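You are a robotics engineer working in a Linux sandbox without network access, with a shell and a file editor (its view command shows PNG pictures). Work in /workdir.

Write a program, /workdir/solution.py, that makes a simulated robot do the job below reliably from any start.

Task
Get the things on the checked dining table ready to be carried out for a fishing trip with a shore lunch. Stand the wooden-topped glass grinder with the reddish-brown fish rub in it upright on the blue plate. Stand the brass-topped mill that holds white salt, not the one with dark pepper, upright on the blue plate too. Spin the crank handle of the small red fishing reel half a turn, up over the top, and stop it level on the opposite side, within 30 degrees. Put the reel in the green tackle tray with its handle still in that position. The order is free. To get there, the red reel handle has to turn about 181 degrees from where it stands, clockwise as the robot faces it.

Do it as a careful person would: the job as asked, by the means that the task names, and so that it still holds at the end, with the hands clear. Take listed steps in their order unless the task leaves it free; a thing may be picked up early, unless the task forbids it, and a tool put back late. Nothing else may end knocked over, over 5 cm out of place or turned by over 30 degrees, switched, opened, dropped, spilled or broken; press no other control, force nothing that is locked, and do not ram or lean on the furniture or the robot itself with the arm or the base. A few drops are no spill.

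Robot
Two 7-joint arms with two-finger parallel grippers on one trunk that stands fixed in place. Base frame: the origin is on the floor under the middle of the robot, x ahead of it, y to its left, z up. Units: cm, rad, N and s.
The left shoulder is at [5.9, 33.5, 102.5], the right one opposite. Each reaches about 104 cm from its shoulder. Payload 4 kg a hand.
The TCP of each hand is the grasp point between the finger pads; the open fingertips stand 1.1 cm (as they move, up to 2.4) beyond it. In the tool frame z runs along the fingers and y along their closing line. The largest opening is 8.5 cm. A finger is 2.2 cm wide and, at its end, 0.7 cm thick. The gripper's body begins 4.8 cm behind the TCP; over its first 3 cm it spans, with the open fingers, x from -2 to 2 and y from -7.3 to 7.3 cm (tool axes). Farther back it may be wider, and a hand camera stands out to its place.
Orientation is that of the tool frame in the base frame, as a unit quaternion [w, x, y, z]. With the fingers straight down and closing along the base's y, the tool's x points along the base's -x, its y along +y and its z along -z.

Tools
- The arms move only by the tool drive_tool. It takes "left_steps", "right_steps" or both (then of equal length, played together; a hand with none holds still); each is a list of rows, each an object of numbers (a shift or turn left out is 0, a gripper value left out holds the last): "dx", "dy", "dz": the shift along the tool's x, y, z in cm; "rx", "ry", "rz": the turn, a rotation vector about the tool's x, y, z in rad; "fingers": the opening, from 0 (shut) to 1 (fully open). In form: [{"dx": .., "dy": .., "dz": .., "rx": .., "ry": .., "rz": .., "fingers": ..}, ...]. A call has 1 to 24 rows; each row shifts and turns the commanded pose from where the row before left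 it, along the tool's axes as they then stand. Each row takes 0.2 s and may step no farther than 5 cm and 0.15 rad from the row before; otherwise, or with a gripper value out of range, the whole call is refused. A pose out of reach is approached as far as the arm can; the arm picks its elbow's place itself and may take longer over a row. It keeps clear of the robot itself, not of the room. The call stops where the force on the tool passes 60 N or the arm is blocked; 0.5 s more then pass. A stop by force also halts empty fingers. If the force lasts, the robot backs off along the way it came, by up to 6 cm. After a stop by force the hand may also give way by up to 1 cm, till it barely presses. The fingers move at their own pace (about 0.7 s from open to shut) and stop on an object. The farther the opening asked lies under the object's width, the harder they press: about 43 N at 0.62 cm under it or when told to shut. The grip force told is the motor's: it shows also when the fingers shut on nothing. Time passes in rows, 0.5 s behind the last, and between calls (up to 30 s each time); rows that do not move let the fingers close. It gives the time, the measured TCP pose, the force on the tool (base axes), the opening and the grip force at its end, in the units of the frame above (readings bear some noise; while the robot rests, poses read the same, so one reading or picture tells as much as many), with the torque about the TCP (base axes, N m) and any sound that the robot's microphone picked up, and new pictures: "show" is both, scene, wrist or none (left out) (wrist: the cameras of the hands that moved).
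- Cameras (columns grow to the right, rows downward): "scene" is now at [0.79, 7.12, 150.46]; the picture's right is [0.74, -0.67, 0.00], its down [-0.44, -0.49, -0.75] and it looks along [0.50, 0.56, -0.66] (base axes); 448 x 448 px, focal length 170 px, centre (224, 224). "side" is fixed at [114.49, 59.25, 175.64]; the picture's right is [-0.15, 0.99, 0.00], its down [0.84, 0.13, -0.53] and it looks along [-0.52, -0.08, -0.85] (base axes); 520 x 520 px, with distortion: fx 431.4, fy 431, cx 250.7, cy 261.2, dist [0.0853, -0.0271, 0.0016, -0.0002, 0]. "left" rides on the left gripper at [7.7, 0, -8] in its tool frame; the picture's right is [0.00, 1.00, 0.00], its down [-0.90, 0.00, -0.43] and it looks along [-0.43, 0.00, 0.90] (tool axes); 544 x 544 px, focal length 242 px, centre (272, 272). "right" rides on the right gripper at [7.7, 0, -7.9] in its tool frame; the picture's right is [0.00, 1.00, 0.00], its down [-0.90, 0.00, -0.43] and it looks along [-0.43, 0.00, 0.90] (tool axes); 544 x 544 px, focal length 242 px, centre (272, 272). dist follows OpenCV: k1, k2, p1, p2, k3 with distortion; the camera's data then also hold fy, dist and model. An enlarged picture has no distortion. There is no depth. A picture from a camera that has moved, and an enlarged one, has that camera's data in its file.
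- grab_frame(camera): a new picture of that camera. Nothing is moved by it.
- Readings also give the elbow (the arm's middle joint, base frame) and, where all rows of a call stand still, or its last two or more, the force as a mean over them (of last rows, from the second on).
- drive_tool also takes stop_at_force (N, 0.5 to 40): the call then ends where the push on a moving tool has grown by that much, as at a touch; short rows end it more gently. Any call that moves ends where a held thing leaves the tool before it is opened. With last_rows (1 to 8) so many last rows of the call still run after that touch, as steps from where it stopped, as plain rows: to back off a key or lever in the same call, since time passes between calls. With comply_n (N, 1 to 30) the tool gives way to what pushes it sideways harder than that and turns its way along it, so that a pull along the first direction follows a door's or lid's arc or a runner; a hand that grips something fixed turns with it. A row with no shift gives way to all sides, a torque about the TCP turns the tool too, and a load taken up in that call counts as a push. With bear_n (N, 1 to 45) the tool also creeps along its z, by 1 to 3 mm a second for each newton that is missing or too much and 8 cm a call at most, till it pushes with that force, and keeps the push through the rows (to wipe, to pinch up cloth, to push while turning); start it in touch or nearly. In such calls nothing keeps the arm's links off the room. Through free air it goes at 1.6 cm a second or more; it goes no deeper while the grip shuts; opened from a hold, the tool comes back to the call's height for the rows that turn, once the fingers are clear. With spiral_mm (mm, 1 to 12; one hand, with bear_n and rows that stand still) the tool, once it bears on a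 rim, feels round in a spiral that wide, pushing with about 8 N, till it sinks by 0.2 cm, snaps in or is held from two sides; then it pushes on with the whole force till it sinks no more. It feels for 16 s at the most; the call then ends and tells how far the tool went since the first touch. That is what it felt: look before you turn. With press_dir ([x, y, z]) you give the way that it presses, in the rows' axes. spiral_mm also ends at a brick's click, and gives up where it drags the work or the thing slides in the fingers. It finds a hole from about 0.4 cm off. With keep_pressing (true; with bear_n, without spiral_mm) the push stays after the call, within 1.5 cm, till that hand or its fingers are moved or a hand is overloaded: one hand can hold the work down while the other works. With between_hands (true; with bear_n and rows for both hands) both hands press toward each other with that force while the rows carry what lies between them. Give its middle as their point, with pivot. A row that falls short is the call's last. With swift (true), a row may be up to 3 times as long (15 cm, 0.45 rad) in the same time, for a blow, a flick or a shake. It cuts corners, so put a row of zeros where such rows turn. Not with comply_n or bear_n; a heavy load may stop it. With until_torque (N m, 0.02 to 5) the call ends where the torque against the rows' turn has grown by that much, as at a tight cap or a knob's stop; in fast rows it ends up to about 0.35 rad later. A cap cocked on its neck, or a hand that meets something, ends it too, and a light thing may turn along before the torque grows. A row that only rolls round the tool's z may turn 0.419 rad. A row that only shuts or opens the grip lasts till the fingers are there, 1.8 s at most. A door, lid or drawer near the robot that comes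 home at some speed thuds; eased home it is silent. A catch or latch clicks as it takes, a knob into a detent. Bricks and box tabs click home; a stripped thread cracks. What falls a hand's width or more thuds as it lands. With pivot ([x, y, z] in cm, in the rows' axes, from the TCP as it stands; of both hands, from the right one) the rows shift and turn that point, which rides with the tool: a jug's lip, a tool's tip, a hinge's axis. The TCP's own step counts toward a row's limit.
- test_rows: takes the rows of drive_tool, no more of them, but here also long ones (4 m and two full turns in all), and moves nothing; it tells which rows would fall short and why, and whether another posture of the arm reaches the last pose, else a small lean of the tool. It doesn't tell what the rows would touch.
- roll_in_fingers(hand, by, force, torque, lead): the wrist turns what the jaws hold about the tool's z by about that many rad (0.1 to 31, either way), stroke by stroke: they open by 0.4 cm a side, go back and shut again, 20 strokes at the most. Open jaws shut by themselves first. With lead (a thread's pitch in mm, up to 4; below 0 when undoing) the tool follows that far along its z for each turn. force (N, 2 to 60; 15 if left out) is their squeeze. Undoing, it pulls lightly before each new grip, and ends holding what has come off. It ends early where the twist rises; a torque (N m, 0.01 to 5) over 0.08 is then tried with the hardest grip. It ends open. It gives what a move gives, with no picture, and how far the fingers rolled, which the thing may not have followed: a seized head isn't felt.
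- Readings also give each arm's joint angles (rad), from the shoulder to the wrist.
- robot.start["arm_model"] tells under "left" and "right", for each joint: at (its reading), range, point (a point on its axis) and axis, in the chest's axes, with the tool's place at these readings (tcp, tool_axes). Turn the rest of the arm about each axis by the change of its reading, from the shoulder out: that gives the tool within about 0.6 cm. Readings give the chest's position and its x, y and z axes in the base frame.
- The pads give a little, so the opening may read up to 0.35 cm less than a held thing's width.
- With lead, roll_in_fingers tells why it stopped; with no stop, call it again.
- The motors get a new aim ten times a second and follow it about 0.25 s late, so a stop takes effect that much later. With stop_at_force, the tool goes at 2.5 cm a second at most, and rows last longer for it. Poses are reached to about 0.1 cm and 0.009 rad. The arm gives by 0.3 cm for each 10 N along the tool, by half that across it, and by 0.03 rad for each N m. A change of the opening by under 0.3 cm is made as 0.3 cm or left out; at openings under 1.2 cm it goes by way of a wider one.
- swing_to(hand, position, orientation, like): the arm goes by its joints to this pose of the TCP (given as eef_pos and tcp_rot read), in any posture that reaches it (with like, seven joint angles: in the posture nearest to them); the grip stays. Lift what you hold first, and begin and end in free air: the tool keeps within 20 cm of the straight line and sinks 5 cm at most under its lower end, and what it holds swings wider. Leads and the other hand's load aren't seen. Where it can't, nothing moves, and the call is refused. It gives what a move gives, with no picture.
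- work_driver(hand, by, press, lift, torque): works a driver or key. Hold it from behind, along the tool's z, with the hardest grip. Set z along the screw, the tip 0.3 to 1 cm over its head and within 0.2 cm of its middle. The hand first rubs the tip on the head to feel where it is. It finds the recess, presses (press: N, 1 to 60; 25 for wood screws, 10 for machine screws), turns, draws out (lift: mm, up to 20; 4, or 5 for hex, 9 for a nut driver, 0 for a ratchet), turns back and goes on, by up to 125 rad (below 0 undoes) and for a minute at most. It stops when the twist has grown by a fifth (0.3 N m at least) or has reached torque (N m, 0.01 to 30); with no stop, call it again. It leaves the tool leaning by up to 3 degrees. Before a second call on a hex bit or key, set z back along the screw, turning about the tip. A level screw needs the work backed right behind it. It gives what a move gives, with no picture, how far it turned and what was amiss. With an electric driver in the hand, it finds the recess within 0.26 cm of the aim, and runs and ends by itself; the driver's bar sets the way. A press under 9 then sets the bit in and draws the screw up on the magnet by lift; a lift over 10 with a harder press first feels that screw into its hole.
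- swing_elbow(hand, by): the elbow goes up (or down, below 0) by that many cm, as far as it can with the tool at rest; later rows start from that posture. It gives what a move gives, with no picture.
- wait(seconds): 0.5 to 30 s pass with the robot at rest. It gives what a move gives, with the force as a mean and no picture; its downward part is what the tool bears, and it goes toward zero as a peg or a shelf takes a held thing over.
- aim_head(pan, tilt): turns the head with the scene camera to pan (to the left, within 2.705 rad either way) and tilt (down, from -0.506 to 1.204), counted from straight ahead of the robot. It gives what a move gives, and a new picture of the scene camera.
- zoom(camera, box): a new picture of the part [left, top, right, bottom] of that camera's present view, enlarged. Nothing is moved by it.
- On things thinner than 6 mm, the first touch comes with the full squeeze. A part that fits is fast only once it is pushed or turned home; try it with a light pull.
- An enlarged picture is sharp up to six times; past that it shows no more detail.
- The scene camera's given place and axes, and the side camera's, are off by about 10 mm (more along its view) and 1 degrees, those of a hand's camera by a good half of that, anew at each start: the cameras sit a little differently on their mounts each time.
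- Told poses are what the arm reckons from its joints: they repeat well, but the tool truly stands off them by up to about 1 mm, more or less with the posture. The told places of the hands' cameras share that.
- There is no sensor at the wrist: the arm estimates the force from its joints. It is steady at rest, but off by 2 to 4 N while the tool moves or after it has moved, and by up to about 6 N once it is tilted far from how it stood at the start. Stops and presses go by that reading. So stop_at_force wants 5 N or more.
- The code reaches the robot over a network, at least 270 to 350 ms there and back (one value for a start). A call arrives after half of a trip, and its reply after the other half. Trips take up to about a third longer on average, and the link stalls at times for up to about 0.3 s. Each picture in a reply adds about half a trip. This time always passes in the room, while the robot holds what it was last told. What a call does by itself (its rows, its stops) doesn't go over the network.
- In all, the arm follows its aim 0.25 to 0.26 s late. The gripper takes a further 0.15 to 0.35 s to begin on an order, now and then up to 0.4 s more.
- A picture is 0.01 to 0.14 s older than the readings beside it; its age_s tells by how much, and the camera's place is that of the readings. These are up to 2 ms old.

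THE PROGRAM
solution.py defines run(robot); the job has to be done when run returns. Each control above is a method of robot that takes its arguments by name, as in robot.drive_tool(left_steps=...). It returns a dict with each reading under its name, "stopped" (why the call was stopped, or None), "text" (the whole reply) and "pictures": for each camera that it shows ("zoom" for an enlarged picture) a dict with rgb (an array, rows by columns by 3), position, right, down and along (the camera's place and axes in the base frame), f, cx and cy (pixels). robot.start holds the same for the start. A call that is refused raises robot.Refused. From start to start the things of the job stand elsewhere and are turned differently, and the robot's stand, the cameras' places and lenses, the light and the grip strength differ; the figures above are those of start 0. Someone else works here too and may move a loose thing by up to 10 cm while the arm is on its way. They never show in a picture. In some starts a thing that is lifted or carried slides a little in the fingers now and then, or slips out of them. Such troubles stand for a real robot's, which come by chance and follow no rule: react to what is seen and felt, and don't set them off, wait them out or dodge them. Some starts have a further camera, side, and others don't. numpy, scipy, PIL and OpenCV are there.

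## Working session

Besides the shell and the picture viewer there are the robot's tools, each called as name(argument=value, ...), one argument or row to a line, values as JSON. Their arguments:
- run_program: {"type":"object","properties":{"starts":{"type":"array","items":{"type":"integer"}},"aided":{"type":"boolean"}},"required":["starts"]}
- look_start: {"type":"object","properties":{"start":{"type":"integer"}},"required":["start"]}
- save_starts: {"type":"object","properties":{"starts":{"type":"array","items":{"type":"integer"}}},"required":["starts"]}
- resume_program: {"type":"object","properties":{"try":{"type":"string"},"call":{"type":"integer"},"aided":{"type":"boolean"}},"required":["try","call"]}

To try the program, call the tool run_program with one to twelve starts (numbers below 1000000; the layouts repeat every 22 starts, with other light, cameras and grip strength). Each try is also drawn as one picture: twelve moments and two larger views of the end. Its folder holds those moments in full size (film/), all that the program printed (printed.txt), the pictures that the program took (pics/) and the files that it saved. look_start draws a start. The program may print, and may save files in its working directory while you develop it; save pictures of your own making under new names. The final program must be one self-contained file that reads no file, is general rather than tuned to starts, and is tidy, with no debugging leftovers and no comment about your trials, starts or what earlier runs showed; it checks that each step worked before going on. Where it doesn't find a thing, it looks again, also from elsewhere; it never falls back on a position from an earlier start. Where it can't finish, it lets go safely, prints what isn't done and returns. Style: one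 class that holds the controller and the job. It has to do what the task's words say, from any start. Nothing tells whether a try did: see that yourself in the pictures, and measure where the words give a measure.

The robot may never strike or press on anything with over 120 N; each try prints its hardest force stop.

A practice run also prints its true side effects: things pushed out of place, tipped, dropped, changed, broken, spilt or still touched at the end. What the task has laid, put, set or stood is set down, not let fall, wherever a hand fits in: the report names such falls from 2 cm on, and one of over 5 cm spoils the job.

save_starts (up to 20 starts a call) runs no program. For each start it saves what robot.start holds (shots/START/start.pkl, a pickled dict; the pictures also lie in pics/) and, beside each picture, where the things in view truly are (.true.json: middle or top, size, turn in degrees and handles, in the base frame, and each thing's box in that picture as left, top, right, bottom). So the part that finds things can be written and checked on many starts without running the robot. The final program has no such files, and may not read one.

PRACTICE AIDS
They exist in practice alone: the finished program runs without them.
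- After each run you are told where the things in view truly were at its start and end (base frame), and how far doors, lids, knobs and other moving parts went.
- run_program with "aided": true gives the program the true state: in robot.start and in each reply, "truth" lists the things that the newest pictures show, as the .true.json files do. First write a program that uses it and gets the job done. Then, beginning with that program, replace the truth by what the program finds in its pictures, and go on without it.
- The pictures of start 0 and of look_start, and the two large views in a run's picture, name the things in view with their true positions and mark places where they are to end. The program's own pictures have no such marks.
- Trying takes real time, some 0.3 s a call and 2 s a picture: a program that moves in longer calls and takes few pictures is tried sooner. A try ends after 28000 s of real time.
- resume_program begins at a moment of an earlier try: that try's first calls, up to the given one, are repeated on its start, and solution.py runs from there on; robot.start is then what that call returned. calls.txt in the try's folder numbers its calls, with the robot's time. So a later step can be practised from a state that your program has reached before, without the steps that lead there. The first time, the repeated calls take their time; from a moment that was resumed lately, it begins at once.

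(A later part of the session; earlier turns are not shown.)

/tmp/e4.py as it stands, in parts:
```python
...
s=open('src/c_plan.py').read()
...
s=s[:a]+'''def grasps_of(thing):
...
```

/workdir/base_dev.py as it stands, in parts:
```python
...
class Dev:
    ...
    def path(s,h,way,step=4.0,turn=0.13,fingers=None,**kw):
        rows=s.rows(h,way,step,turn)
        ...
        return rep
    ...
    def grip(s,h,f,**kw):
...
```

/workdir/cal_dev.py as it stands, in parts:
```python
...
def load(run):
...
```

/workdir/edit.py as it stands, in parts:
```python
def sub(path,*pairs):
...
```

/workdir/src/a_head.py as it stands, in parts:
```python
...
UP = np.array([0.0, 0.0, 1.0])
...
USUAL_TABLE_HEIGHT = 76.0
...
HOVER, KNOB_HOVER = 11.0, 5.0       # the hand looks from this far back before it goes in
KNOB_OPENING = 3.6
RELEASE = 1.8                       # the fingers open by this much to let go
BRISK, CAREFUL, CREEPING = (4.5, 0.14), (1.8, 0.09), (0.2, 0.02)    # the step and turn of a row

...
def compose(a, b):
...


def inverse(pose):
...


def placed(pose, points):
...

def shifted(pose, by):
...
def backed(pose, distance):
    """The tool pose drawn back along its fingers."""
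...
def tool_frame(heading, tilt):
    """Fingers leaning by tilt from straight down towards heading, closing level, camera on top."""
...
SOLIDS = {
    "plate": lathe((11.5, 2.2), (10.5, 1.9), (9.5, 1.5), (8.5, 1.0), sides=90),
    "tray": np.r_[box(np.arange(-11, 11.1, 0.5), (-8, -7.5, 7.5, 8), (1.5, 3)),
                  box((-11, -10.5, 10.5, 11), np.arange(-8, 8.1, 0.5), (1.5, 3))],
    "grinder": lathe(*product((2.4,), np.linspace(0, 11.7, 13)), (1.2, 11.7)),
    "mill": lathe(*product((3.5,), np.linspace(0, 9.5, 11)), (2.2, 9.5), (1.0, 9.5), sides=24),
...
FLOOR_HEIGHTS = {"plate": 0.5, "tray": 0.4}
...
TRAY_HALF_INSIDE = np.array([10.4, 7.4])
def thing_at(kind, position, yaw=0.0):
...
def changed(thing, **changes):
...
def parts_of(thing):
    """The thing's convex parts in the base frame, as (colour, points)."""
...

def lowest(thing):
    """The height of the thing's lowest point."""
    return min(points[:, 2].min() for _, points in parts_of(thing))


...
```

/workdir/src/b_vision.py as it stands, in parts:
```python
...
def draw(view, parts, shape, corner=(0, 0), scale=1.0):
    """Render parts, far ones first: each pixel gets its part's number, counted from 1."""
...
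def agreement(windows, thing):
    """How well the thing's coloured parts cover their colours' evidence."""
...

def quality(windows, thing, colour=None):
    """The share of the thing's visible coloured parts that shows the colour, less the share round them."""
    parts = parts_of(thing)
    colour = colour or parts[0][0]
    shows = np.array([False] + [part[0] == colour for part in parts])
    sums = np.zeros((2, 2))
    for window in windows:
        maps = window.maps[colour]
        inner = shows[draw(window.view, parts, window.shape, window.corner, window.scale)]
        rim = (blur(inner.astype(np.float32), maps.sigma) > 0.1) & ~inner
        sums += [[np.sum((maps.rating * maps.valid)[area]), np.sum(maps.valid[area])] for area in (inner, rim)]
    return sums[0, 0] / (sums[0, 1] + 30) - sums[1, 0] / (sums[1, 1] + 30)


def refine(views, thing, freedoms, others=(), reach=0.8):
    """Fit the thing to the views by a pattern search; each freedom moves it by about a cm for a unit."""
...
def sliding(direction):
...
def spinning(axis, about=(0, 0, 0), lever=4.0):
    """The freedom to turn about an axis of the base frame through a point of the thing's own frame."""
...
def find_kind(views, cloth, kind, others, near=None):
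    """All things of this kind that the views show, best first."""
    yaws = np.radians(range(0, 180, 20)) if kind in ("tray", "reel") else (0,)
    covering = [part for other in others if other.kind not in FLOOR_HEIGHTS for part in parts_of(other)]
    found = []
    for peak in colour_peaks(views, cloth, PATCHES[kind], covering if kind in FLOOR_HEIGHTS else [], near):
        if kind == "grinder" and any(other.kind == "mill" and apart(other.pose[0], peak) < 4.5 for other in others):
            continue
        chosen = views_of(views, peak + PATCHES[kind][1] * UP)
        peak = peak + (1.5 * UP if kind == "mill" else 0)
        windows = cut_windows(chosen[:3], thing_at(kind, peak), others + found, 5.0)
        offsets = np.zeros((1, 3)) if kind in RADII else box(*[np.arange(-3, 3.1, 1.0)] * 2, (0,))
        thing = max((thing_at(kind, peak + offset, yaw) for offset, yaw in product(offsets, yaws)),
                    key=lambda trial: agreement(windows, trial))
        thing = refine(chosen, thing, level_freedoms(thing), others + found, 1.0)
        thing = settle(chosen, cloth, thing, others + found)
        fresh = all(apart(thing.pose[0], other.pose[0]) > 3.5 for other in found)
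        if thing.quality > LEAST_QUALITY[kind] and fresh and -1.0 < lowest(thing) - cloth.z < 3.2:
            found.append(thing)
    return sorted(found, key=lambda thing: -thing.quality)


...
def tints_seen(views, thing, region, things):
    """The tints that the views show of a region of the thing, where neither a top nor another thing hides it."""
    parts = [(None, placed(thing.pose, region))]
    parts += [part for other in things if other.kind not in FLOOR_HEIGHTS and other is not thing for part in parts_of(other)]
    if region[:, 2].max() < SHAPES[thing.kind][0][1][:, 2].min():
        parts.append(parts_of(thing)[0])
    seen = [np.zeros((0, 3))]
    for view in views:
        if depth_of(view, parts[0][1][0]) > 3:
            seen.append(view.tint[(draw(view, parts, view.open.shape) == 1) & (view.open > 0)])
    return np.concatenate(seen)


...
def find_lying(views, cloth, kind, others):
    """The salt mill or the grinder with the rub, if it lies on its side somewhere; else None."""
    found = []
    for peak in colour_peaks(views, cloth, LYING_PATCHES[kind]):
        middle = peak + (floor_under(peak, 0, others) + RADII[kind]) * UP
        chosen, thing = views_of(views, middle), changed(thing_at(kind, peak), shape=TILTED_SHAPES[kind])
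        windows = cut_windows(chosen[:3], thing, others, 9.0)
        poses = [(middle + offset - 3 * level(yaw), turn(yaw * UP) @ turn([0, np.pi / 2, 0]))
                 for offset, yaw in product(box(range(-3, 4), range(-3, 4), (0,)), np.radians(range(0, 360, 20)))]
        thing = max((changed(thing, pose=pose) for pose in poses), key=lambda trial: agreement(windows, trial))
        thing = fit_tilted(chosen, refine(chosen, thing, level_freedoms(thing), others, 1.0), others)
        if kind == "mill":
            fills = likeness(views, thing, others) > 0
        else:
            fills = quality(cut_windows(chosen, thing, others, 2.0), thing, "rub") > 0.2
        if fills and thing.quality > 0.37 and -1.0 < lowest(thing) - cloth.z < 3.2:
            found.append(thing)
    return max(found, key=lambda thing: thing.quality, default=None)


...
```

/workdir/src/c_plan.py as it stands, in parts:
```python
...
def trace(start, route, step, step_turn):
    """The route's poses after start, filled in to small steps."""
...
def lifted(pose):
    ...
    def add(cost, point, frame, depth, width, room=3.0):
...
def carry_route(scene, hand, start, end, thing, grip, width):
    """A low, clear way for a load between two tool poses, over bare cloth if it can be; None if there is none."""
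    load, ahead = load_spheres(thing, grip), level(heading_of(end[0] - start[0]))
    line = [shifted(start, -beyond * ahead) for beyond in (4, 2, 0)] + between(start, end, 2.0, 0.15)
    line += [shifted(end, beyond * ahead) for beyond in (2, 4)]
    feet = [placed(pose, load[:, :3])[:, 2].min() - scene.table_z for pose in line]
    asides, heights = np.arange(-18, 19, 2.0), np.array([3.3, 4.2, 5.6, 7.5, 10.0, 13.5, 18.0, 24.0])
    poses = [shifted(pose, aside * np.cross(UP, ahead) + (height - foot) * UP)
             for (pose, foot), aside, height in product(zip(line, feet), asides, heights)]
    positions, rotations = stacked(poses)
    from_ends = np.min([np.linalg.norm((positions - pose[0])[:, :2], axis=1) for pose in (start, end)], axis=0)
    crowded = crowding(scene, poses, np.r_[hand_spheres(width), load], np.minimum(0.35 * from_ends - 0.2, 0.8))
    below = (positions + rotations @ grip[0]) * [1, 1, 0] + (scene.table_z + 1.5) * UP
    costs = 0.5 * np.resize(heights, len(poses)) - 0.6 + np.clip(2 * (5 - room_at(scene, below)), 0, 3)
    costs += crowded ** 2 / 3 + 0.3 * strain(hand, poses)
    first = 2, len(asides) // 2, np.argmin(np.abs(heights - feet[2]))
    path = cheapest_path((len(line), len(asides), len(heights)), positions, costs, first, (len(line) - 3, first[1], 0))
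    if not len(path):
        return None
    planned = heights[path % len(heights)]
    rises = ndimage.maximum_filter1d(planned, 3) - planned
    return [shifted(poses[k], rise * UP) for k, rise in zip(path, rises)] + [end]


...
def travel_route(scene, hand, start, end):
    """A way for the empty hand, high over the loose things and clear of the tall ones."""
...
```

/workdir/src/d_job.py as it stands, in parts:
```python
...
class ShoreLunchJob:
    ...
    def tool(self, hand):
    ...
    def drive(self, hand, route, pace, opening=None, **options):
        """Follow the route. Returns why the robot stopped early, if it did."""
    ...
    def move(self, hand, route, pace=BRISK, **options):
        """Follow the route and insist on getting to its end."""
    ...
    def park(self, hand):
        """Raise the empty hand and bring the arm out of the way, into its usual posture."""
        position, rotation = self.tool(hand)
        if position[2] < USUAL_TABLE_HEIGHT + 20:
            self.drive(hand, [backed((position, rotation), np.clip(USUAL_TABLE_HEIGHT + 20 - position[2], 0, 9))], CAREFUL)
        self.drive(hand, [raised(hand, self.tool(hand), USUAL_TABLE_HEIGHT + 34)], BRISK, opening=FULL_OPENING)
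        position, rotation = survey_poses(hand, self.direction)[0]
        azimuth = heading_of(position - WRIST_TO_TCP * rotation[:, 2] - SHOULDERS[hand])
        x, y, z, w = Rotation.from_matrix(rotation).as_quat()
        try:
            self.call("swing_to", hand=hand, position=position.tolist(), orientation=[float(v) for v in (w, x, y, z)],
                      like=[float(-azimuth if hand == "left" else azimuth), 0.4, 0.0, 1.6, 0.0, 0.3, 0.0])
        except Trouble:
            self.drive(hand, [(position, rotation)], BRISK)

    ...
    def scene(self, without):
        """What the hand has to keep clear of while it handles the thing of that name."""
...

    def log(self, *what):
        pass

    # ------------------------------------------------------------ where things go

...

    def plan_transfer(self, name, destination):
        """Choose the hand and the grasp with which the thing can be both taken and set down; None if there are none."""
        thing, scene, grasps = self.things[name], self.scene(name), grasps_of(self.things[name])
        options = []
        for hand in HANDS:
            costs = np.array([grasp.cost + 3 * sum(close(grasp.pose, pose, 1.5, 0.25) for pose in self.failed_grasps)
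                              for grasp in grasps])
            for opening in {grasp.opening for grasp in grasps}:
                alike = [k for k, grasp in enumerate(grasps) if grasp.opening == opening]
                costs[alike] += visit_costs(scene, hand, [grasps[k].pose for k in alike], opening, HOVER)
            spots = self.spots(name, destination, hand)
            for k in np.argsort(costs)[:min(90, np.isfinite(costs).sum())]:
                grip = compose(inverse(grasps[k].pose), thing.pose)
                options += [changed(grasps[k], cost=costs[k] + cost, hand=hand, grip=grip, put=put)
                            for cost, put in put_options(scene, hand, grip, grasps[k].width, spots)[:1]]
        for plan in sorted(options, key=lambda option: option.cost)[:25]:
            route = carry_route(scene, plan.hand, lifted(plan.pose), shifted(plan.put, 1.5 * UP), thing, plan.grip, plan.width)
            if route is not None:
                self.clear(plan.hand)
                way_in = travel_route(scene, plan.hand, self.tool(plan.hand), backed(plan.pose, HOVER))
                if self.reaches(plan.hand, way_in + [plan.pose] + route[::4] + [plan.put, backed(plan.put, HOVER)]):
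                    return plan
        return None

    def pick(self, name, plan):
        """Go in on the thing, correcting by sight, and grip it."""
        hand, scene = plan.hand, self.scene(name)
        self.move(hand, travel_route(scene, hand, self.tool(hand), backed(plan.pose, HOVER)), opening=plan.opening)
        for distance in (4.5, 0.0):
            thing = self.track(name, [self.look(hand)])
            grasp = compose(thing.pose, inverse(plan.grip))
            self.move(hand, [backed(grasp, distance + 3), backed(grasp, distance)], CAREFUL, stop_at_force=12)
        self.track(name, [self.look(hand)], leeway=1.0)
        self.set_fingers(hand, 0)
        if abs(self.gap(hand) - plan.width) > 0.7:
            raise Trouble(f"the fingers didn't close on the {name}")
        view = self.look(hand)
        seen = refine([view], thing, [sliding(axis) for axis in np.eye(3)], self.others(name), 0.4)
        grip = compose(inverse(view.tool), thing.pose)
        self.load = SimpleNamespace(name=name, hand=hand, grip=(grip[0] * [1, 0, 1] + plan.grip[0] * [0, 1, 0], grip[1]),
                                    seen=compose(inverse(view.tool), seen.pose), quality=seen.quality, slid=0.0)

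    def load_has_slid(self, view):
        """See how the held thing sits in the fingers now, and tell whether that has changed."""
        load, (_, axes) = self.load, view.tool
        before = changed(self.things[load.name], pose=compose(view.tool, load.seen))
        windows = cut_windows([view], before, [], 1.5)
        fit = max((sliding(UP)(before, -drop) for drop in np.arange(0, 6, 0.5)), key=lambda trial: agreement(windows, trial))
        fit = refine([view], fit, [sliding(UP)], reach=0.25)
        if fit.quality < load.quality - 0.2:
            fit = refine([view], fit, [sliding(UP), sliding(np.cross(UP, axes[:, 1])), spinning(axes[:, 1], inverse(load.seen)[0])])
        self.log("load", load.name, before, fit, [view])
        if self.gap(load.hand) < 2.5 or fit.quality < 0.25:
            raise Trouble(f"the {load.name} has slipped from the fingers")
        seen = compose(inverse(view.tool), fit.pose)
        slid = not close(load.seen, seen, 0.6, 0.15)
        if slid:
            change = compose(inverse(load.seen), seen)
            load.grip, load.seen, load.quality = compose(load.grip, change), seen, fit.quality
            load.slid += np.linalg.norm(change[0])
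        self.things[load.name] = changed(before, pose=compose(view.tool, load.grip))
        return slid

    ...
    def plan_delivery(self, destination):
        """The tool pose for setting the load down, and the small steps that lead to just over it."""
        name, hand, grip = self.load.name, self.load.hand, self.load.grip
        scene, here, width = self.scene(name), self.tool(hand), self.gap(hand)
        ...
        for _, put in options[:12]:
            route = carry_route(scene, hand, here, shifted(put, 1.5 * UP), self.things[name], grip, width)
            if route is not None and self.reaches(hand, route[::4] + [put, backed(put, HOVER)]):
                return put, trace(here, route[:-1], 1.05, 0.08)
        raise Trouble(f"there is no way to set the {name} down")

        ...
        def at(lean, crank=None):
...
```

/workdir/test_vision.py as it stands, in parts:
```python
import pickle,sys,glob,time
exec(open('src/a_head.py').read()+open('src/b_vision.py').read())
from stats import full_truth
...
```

resume_program(
  try="runs/028_start0",
  call=117,
  aided=true,
)

```text
start 0: the program ran to its end; ended at 1344 s after 472 calls; force stops 0; side effects: brass mill tipped; picture: runs/035_start0/film.png
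truly, at the start (base frame, cm): spice grinder middle [55.0, 65.8, 81.8], turned 151.0 degrees; enamel plate middle [21.0, 89.9, 77.1], turned -137.0 degrees; brass salt mill middle [48.5, 91.2, 82.7], turned 37.0 degrees; red reel handle middle [56.3, 49.1, 80.0], turned to 88.9 degrees (shut 0.0, open 360.0); casting reel middle [59.0, 52.8, 79.3], turned -26.0 degrees; sorting tray middle [90.9, 33.0, 77.5], turned -31.0 degrees; pack of napkins middle [64.1, 77.7, 87.4], turned 42.0 degrees; pack of napkins middle [62.8, 79.0, 87.4], turned 42.0 degrees; candle glass middle [68.2, 66.1, 79.6], turned 45.0 degrees; napkin holder middle [62.2, 78.3, 84.5], turned 42.0 degrees; salt grinder middle [57.7, 85.4, 81.8], turned 65.0 degrees; pepper grinder middle [61.4, 89.7, 81.8], turned 65.0 degrees; mill stand middle [51.4, 93.4, 77.0], turned 37.0 degrees; brass pepper mill middle [54.3, 95.6, 82.7], turned 37.0 degrees
truly, at the end (base frame, cm): spice grinder middle [21.8, 94.1, 82.3], turned -78.0 degrees; enamel plate middle [21.0, 89.9, 77.1], turned -137.0 degrees; brass salt mill middle [47.6, 141.8, 79.5], turned -98.0 degrees; red reel handle middle [88.6, 31.8, 80.4], turned to 271.2 degrees (shut 0.0, open 360.0); casting reel middle [89.6, 36.2, 79.7], turned -24.0 degrees; sorting tray middle [90.9, 33.0, 77.5], turned -32.0 degrees; brass pepper mill middle [54.3, 95.6, 82.7], turned 37.0 degrees; mill stand middle [51.4, 93.4, 77.0], turned 37.0 degrees; salt grinder middle [57.7, 85.4, 81.8], turned 65.0 degrees; pack of napkins middle [62.8, 79.0, 87.4], turned 42.0 degrees; pepper grinder middle [61.4, 89.7, 81.8], turned 65.0 degrees; pack of napkins middle [64.1, 77.7, 87.4], turned 42.0 degrees
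truly, parts that move: red reel handle turns from 0 (shut) to 360 (open) degrees: 88.9 at the start, 88 to 271.2 on the way, 271.2 at the end
#32 308s survey MISSING ['mill']
#168 555s survey MISSING ['mill']
#198 632s survey MISSING ['mill']
#230 711s survey MISSING ['mill']
#260 788s survey MISSING ['mill']
#288 862s survey MISSING ['mill']
#318 935s survey MISSING ['mill']
#350 1013s survey MISSING ['mill']
#380 1085s survey MISSING ['mill']
#408 1157s survey MISSING ['mill']
#438 1232s survey MISSING ['mill']
#470 1311s survey MISSING ['mill']
Not done: the salt mill isn't on the plate.
lowest elbow (115.51, 67, 'left', [-21.0, 62.59, 115.51])
```

```bash
cd /workdir && cat > build.sh <<'E'
#!/bin/sh
cd /workdir
python - "$1" <<'P'
import re,sys,ast
job='\n\n\n'.join(open('src/%s.py'%n).read().strip('\n') for n in ('a_head','b_vision','c_plan','d_job'))+'\n'
if sys.argv[1]=='dev': job+=open('src/e_dev.py').read()
else:
    job=re.sub(r'(?m)^ *self\.log\(.*\n','',job).replace('    def log(self, *what):\n        pass\n\n','')
ast.parse(job); open('solution.py','w').write(job)
P
E
./build.sh && awk 'length>120 {print FILENAME":"FNR": "$0}' src/[a-d]_*.py; python -m pyflakes solution.py 2>&1 | head; grep -n "stopped" src/d_job.py
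```

```text
src/a_head.py:241:         finger += [(x, half + 1.0, tip - 3.9, 1.0), (x, *joint, 1.05), (x, *(joint + knuckle) / 2, 1.1), (x, *knuckle, 1.1)]
src/b_vision.py:284:     covering = [(colour, part) for other in others if other.kind not in FLOOR_HEIGHTS for colour, part in parts_of(other)
src/b_vision.py:287:     inside = cv2.warpAffine(np.ones_like(view.open), warp, size) * (draw(view, covering, size[::-1], corner, scale) == 0)
src/b_vision.py:447:             fit = max((spun(fit, yaw) for yaw in np.radians(range(0, 360, 20))), key=lambda trial: agreement(windows, trial))
src/b_vision.py:506:     parts += [part for other in things if other.kind not in FLOOR_HEIGHTS and other is not thing for part in parts_of(other)]
src/c_plan.py:82:         height, width, tilts = (3.9, 6.9, (1.1, 1.0, 1.2, 1.3)) if thing.kind == "mill" else (6.0, 4.75, (1.0, 0.9, 1.1, 1.2))
src/c_plan.py:129:                 cost = costs[k:k + steps + 1].max() + 0.3 * (10 - steps) + 2 * (pitch - 0.2) ** 2 + abs(leans[k + steps // 2])
src/c_plan.py:217:     """Tool poses from which this hand's camera sees the table that lies in that direction; the first is out of the way."""
src/c_plan.py:222:             (0.75, 62, 120, 0.25, 0.7), (1.15, 70, 120, 0.75, 0.45), (0.85, 58, 122, 1.0, 0.6), (0.4, 56, 114, 0.3, 0.85),
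src/d_job.py:66:             self.drive(hand, [backed((position, rotation), np.clip(USUAL_TABLE_HEIGHT + 20 - position[2], 0, 9))], CAREFUL)
src/d_job.py:150:             margins = [np.min(TRAY_HALF_INSIDE - np.abs(placed(compose(inverse(base.pose), pose), SOLIDS["reel"])[:, :2]))
src/d_job.py:208:             route = carry_route(scene, plan.hand, lifted(plan.pose), shifted(plan.put, 1.5 * UP), thing, plan.grip, plan.width)
src/d_job.py:231:         self.load = SimpleNamespace(name=name, hand=hand, grip=(grip[0] * [1, 0, 1] + plan.grip[0] * [0, 1, 0], grip[1]),
src/d_job.py:239:         fit = max((sliding(UP)(before, -drop) for drop in np.arange(0, 6, 0.5)), key=lambda trial: agreement(windows, trial))
src/d_job.py:242:             fit = refine([view], fit, [sliding(UP), sliding(np.cross(UP, axes[:, 1])), spinning(axes[:, 1], inverse(load.seen)[0])])
src/d_job.py:318:         if height < 1.3 or not self.drive(hand, [shifted(put, height * UP), shifted(put, 1.2 * UP)], (0.5, 0.05), stop_at_force=7):
src/d_job.py:353:         """Pinch the knob and roll the hand round the crank's axis, stroke by stroke. Returns False if there is no room."""
src/d_job.py:364:         self.move(hand, travel_route(self.scene("reel"), hand, self.tool(hand), backed(at(last), HOVER)), opening=KNOB_OPENING)
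python3.13: No module named pyflakes
39:        """Follow the route. Returns why the robot stopped early, if it did."""
44:            stopped = self.call("drive_tool", **{f"{hand}_steps": rows[first:first + 24]}, **options)["stopped"]
45:            if stopped:
46:                return stopped
51:        stopped = self.drive(hand, route, pace, **options)
52:        if stopped or not close(self.tool(hand), route[-1], 1.5, 0.08):
53:            raise Trouble(f"the {hand} hand didn't get there ({stopped or 'out of reach'})")
319:            stopped = self.drive(hand, [shifted(put, -1.5 * UP)], CREEPING, stop_at_force=6)
320:            self.log("down", name, stopped, self.tool(hand)[0][2] - put[0][2])
```

```bash
cd /workdir && cp -r src src_035 && cat > /tmp/e.py <<'E'
import sys; sys.path.insert(0,'/workdir')
from edit import sub
sub('src/a_head.py',
('''        finger += [(x, half + 1.0, tip - 3.9, 1.0), (x, *joint, 1.05), (x, *(joint + knuckle) / 2, 1.1), (x, *knuckle, 1.1)]
''','''        finger += [(x, half + 1.0, tip - 3.9, 1.0), (x, *joint, 1.05)]
        finger += [(x, *(joint + knuckle) / 2, 1.1), (x, *knuckle, 1.1)]
'''),
('''def lowest(thing):''','''def standing_parts(things):
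    """The parts of those things that can hide others: all but the plate and the tray."""
    return [part for thing in things if thing.kind not in FLOOR_HEIGHTS for part in parts_of(thing)]


def lowest(thing):'''))
sub('src/b_vision.py',
('''    covering = [(colour, part) for other in others if other.kind not in FLOOR_HEIGHTS for colour, part in parts_of(other)
''','''    covering = [(colour, part) for colour, part in standing_parts(others)
'''),
('''    inside = cv2.warpAffine(np.ones_like(view.open), warp, size) * (draw(view, covering, size[::-1], corner, scale) == 0)
''','''    inside = cv2.warpAffine(np.ones_like(view.open), warp, size)
    inside *= draw(view, covering, size[::-1], corner, scale) == 0
'''),
('''def quality(windows''','''def best_of(windows, trials):
    return max(trials, key=lambda trial: agreement(windows, trial))


def quality(windows'''),
('''fit = max((spun(fit, yaw) for yaw in np.radians(range(0, 360, 20))), key=lambda trial: agreement(windows, trial))''',
 '''fit = best_of(windows, [spun(fit, yaw) for yaw in np.radians(range(0, 360, 20))])'''),
('''    covering = [part for other in others if other.kind not in FLOOR_HEIGHTS for part in parts_of(other)]
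''','''    covering = standing_parts(others) if kind in FLOOR_HEIGHTS else []
'''),
('covering if kind in FLOOR_HEIGHTS else [], near)','covering, near)'),
('''        thing = max((thing_at(kind, peak + offset, yaw) for offset, yaw in product(offsets, yaws)),
                    key=lambda trial: agreement(windows, trial))
''','''        thing = best_of(windows, [thing_at(kind, peak + offset, yaw) for offset, yaw in product(offsets, yaws)])
'''),
('''    parts = [(None, placed(thing.pose, region))]
    parts += [part for other in things if other.kind not in FLOOR_HEIGHTS and other is not thing for part in parts_of(other)]
''','''    parts = [(None, placed(thing.pose, region))] + standing_parts(other for other in things if other is not thing)
'''),
('''thing = max((changed(thing, pose=pose) for pose in poses), key=lambda trial: agreement(windows, trial))''',
 '''thing = best_of(windows, [changed(thing, pose=pose) for pose in poses])'''),
)
sub('src/c_plan.py',
('''        height, width, tilts = (3.9, 6.9, (1.1, 1.0, 1.2, 1.3)) if thing.kind == "mill" else (6.0, 4.75, (1.0, 0.9, 1.1, 1.2))
        for heading, (rank, tilt) in product(np.radians(range(0, 360, 10)), enumerate(tilts)):
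            add(0.15 * rank, height * UP, tool_frame(heading, tilt), 0.3, width)
''','''        height, width, best_tilt = (3.9, 6.9, 1.1) if thing.kind == "mill" else (6.0, 4.75, 1.0)
        for heading, (rank, more) in product(np.radians(range(0, 360, 10)), enumerate((0, -0.1, 0.1, 0.2))):
            add(0.15 * rank, height * UP, tool_frame(heading, best_tilt + more), 0.3, width)
'''),
('''                cost = costs[k:k + steps + 1].max() + 0.3 * (10 - steps) + 2 * (pitch - 0.2) ** 2 + abs(leans[k + steps // 2])
''','''                cost = costs[k:k + steps + 1].max() + 0.3 * (10 - steps)
                cost += 2 * (pitch - 0.2) ** 2 + abs(leans[k + steps // 2])
'''),
('''"""Tool poses from which this hand's camera sees the table that lies in that direction; the first is out of the way."""''',
 '''"""Tool poses from which this hand's camera sees the table in that direction; the first is out of the way."""'''),
('''            (0.75, 62, 120, 0.25, 0.7), (1.15, 70, 120, 0.75, 0.45), (0.85, 58, 122, 1.0, 0.6), (0.4, 56, 114, 0.3, 0.85),
            (0.35, 72, 122, 0.0, 0.55), (-0.05, 70, 118, 0.3, 0.65), (-0.05, 57, 121, 0.05, 0.6)):''',
'''            (0.75, 62, 120, 0.25, 0.7), (1.15, 70, 120, 0.75, 0.45), (0.85, 58, 122, 1.0, 0.6),
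            (0.4, 56, 114, 0.3, 0.85), (0.35, 72, 122, 0.0, 0.55), (-0.05, 70, 118, 0.3, 0.65),
            (-0.05, 57, 121, 0.05, 0.6)):'''),
)
sub('src/d_job.py',
('''        position, rotation = self.tool(hand)
        if position[2] < USUAL_TABLE_HEIGHT + 20:
            self.drive(hand, [backed((position, rotation), np.clip(USUAL_TABLE_HEIGHT + 20 - position[2], 0, 9))], CAREFUL)
''','''        too_low = USUAL_TABLE_HEIGHT + 20 - self.tool(hand)[0][2]
        if too_low > 0:
            self.drive(hand, [backed(self.tool(hand), min(too_low, 9))], CAREFUL)
'''),
('''            margins = [np.min(TRAY_HALF_INSIDE - np.abs(placed(compose(inverse(base.pose), pose), SOLIDS["reel"])[:, :2]))
                       for _, pose in spots]
''','''            in_tray = [placed(compose(inverse(base.pose), pose), SOLIDS["reel"]) for _, pose in spots]
            margins = [np.min(TRAY_HALF_INSIDE - np.abs(points[:, :2])) for points in in_tray]
'''),
('''            route = carry_route(scene, plan.hand, lifted(plan.pose), shifted(plan.put, 1.5 * UP), thing, plan.grip, plan.width)
''','''            route = carry_route(scene, plan.hand, lifted(plan.pose), plan.put, thing, plan.grip, plan.width)
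'''),
('carry_route(scene, hand, here, shifted(put, 1.5 * UP), self.things','carry_route(scene, hand, here, put, self.things'),
('trace(here, route[:-1], 1.05, 0.08)','trace(here, route, 1.05, 0.08)'),
('''        grip = compose(inverse(view.tool), thing.pose)
        self.load = SimpleNamespace(name=name, hand=hand, grip=(grip[0] * [1, 0, 1] + plan.grip[0] * [0, 1, 0], grip[1]),
                                    seen=compose(inverse(view.tool), seen.pose), quality=seen.quality, slid=0.0)
''','''        offset, rotation = compose(inverse(view.tool), thing.pose)
        centred = np.array([offset[0], plan.grip[0][1], offset[2]])
        self.load = SimpleNamespace(name=name, hand=hand, grip=(centred, rotation), slid=0.0,
                                    seen=compose(inverse(view.tool), seen.pose), quality=seen.quality)
'''),
('''        load, (_, axes) = self.load, view.tool
''','''        load, closing = self.load, view.tool[1][:, 1]
'''),
('''fit = max((sliding(UP)(before, -drop) for drop in np.arange(0, 6, 0.5)), key=lambda trial: agreement(windows, trial))''',
 '''fit = best_of(windows, [sliding(UP)(before, -drop) for drop in np.arange(0, 6, 0.5)])'''),
('''            fit = refine([view], fit, [sliding(UP), sliding(np.cross(UP, axes[:, 1])), spinning(axes[:, 1], inverse(load.seen)[0])])
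''','''            between_pads = [sliding(UP), sliding(np.cross(UP, closing)), spinning(closing, inverse(load.seen)[0])]
            fit = refine([view], fit, between_pads)
'''),
('''        if height < 1.3 or not self.drive(hand, [shifted(put, height * UP), shifted(put, 1.2 * UP)], (0.5, 0.05), stop_at_force=7):
            stopped = self.drive(hand, [shifted(put, -1.5 * UP)], CREEPING, stop_at_force=6)
            self.log("down", name, stopped, self.tool(hand)[0][2] - put[0][2])
''','''        way_down = [shifted(put, height * UP), shifted(put, 1.2 * UP)]
        touched = height > 1.3 and self.drive(hand, way_down, SLOW, stop_at_force=7)
        if not touched:
            self.drive(hand, [shifted(put, -1.5 * UP)], CREEPING, stop_at_force=6)
        self.log("down", name, touched, self.tool(hand)[0][2] - put[0][2])
'''),
('''"""Pinch the knob and roll the hand round the crank's axis, stroke by stroke. Returns False if there is no room."""''',
 '''"""Pinch the knob and roll the hand round the crank's axis, stroke by stroke; False if there is no room."""'''),
('''        self.move(hand, travel_route(self.scene("reel"), hand, self.tool(hand), backed(at(last), HOVER)), opening=KNOB_OPENING)
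''','''        way_in = travel_route(self.scene("reel"), hand, self.tool(hand), backed(at(last), HOVER))
        self.move(hand, way_in, opening=KNOB_OPENING)
'''),
('''    def plan_transfer(self, name, destination):
        """Choose the hand and the grasp with which the thing can be both taken and set down; None if there are none."""''',
'''    def plan_transfer(self, name, destination):
        """Choose the hand and the grasp with which the thing can be both taken and set down; None if none can."""'''),
)
sub('src/a_head.py',('BRISK, CAREFUL, CREEPING = (4.5, 0.14), (1.8, 0.09), (0.2, 0.02)    # the step and turn of a row',
'BRISK, CAREFUL, SLOW, CREEPING = (4.5, 0.14), (1.8, 0.09), (0.5, 0.05), (0.2, 0.02)     # a row\'s step and turn'))
sub('src/c_plan.py',('''for k, rise in zip(path, rises)] + [end]''','for k, rise in zip(path, rises)]'),
('''"""A low, clear way for a load between two tool poses, over bare cloth if it can be; None if there is none."""''',
 '''"""A low, clear way for a load from one tool pose to over another, over bare cloth if it can be; or None."""'''))
E
python /tmp/e.py && ./build.sh && awk 'length>120 {print FILENAME":"FNR": "$0}' solution.py; grep -n "log(\|print(\|truth\|open(" solution.py; wc -l solution.py; sed -n '/^# -* the job/,$p' solution.py | sed -n '125,215p'
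```

```text
324:    tint = tints(np.log(blur(view.rgb.astype(np.float32), 0.7) + 6))
374:    light = np.log(blur(np.mean([v.rgb[..., 1] for v in views], axis=0).astype(np.float32), 0.6) + 10)
463:    actual = np.log(sample(view, blur(view.rgb.astype(np.float32), 0.7), grid) + 40)
1529:                print(f"Setting it down on the spot, since {trouble}.")
1549:                print(f"Looking anew, since {trouble}.")
1554:            print(f"The arms stay where they are, since {trouble}.")
1555:        print("Not done: " + "; ".join(self.undone()) + "." if self.undone() else "All is done.")
1559 solution.py
                               clutter=cKDTree(np.r_[self.clutter, nowhere]))

    def track(self, name, views, leeway=1.5):
        """Fit the thing to new views; it has to be about where it was believed to be."""
        before = self.things[name]
        thing = refine(views, before, level_freedoms(before), self.others(name), 0.6)
        if thing.quality < 0.3 or apart(thing.pose[0], before.pose[0]) > leeway:
            raise Trouble(f"the {name} isn't where it was expected")
        self.things[name] = thing
        return thing

    # ------------------------------------------------------------ where things go

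    def spots_in(self, container, name, hand):
        """Costs and poses for the thing on the plate or in the tray, beside what is there already."""
        base = self.things[container]
        floor = base.pose[0] + FLOOR_HEIGHTS[container] * UP
        yaws = [turn(angle * UP) for angle in np.radians(range(0, 360, 12))]
        if container == "tray":
            spots = [(0.1 * np.linalg.norm(offset), (floor + base.pose[1] @ offset, yaw))
                     for offset, yaw in product(box((-5, -2.5, 0, 2.5, 5), (-2, 0, 2), (0,)), yaws)]
            in_tray = [placed(compose(inverse(base.pose), pose), SOLIDS["reel"]) for _, pose in spots]
            margins = [np.min(TRAY_HALF_INSIDE - np.abs(points[:, :2])) for points in in_tray]
            return [(cost + 3 * np.exp(-margin), pose) for (cost, pose), margin in zip(spots, margins) if margin > 0.7]
        outward, scene = heading_of(floor - SHOULDERS[hand]), self.scene(name)
        far_side_first = not any(self.rests_in(other, "plate") for other in RADII if other != name)
        spots = []
        for angle in np.radians(range(-180, 180, 15)):
            point = floor + (PLATE_FLAT_RADIUS - 0.7 - RADII[name]) * level(outward + angle)
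            room = scene.known.query(point + 3 * UP)[0] - RADII[name]
            if room > 0.5:
                spots.append((6 * np.exp(-room / 0.6) + 3 * far_side_first * angle ** 2, point))
        return [(cost, (point, yaw)) for cost, point in sorted(spots, key=lambda spot: spot[0])[:6] for yaw in yaws]

    def free_spots(self, name, hand):
        """Costs and poses for the thing on bare cloth, with room all round and within easy reach.

        A thing that lies on its side may also be laid there as it is, turned so that it can be righted from there.
        """
        thing, scene = self.things[name], self.scene(name)
        points = plane_grid((-40, -130), (135, 135), 3.0, self.cloth.z).reshape(-1, 3)
        points = points[on_cloth(self.cloth, points, -0.4)]
        room, ways = room_at(scene, points), np.linspace(thing.pose[0][None], points, 10)
        costs = ((np.linalg.norm((points - SHOULDERS[hand])[:, :2], axis=1) - 62) / 8) ** 2 + 40 * np.exp(-room / 4)
        costs += (0.02 + 0.2 * np.mean(room_at(scene, ways) < 4.5, axis=0)) * np.linalg.norm(ways[-1] - ways[0], axis=1)
        for other in self.others(name):
            costs[[other.kind in FLOOR_HEIGHTS and apart(other.pose[0], point) < 14 for point in points]] = np.inf
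        spots = []
        for k, angle in product([k for k in np.argsort(costs)[:6] if room[k] > 7], np.radians(range(0, 360, 20))):
            outward = np.cos(angle - heading_of(points[k] - SHOULDERS[hand]))
            spots.append((costs[k] + abs(outward), (points[k], turn(angle * UP))))
            if not upright(thing):
                lying = turn((angle - heading_of(thing.pose[1][:, 2])) * UP) @ thing.pose[1]
                rise = -lowest(changed(thing, pose=(np.zeros(3), lying)))
                awkward = 1 + outward if name == "reel" else abs(outward + 0.3)
                spots.append((costs[k] + 8 + 10 * awkward, (points[k] + rise * UP, lying)))
        return [spot for spot in spots if np.isfinite(spot[0])]

    def spots(self, name, destination, hand):
        return self.free_spots(name, hand) if destination is None else self.spots_in(destination, name, hand)

    # ------------------------------------------------------------ picking and placing

    def plan_transfer(self, name, destination):
        """Choose the hand and the grasp with which the thing can be both taken and set down; None if none can."""
        thing, scene, grasps = self.things[name], self.scene(name), grasps_of(self.things[name])
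        options = []
        for hand in HANDS:
            costs = np.array([grasp.cost + 3 * sum(close(grasp.pose, pose, 1.5, 0.25) for pose in self.failed_grasps)
                              for grasp in grasps])
            for opening in {grasp.opening for grasp in grasps}:
                alike = [k for k, grasp in enumerate(grasps) if grasp.opening == opening]
                costs[alike] += visit_costs(scene, hand, [grasps[k].pose for k in alike], opening, HOVER)
            spots = self.spots(name, destination, hand)
            for k in np.argsort(costs)[:min(90, np.isfinite(costs).sum())]:
                grip = compose(inverse(grasps[k].pose), thing.pose)
                options += [changed(grasps[k], cost=costs[k] + cost, hand=hand, grip=grip, put=put)
                            for cost, put in put_options(scene, hand, grip, grasps[k].width, spots)[:1]]
        for plan in sorted(options, key=lambda option: option.cost)[:25]:
            route = carry_route(scene, plan.hand, lifted(plan.pose), plan.put, thing, plan.grip, plan.width)
            if route is not None:
                self.clear(plan.hand)
                way_in = travel_route(scene, plan.hand, self.tool(plan.hand), backed(plan.pose, HOVER))
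                if self.reaches(plan.hand, way_in + [plan.pose] + route[::4] + [plan.put, backed(plan.put, HOVER)]):
                    return plan
        return None

    def pick(self, name, plan):
        """Go in on the thing, correcting by sight, and grip it."""
        hand, scene = plan.hand, self.scene(name)
        self.move(hand, travel_route(scene, hand, self.tool(hand), backed(plan.pose, HOVER)), opening=plan.opening)
```

```bash
cd /workdir; ls; wc -l solution.py; cat build.sh; python -c "import ast;ast.parse(open('solution.py').read())"; python -m pyflakes solution.py 2>/dev/null | head; grep -n "truth\|open(\|self.log" solution.py | head
```

```text
base_dev.py
build.sh
cal_dev.py
collect_solution.py
cover.py
crop.py
crop_reel.py
dbg1.py
dbg10.py
dbg11.py
dbg2.py
dbg3.py
dbg4.py
dbg5.py
dbg6.py
dbg7.py
dbg8.py
dbg9.py
dims.py
edit.py
fing.py
hull2.py
hull_dev.py
job.py
log.txt
montage.py
pics
runs
shots
show.py
show_close.py
show_survey.py
solution.py
src
src_027
src_035
start0
stats.py
survey.py
test_lying.py
test_plan.py
test_plan2.py
test_plan3.py
test_reel.py
test_surv.py
test_tilt.py
test_vision.py
tune.py
v
1559 solution.py
#!/bin/sh
cd /workdir
python - "$1" <<'P'
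import re,sys,ast
job='\n\n\n'.join(open('src/%s.py'%n).read().strip('\n') for n in ('a_head','b_vision','c_plan','d_job'))+'\n'
if sys.argv[1]=='dev': job+=open('src/e_dev.py').read()
else:
    job=re.sub(r'(?m)^ *self\.log\(.*\n','',job).replace('    def log(self, *what):\n        pass\n\n','')
ast.parse(job); open('solution.py','w').write(job)
P
```

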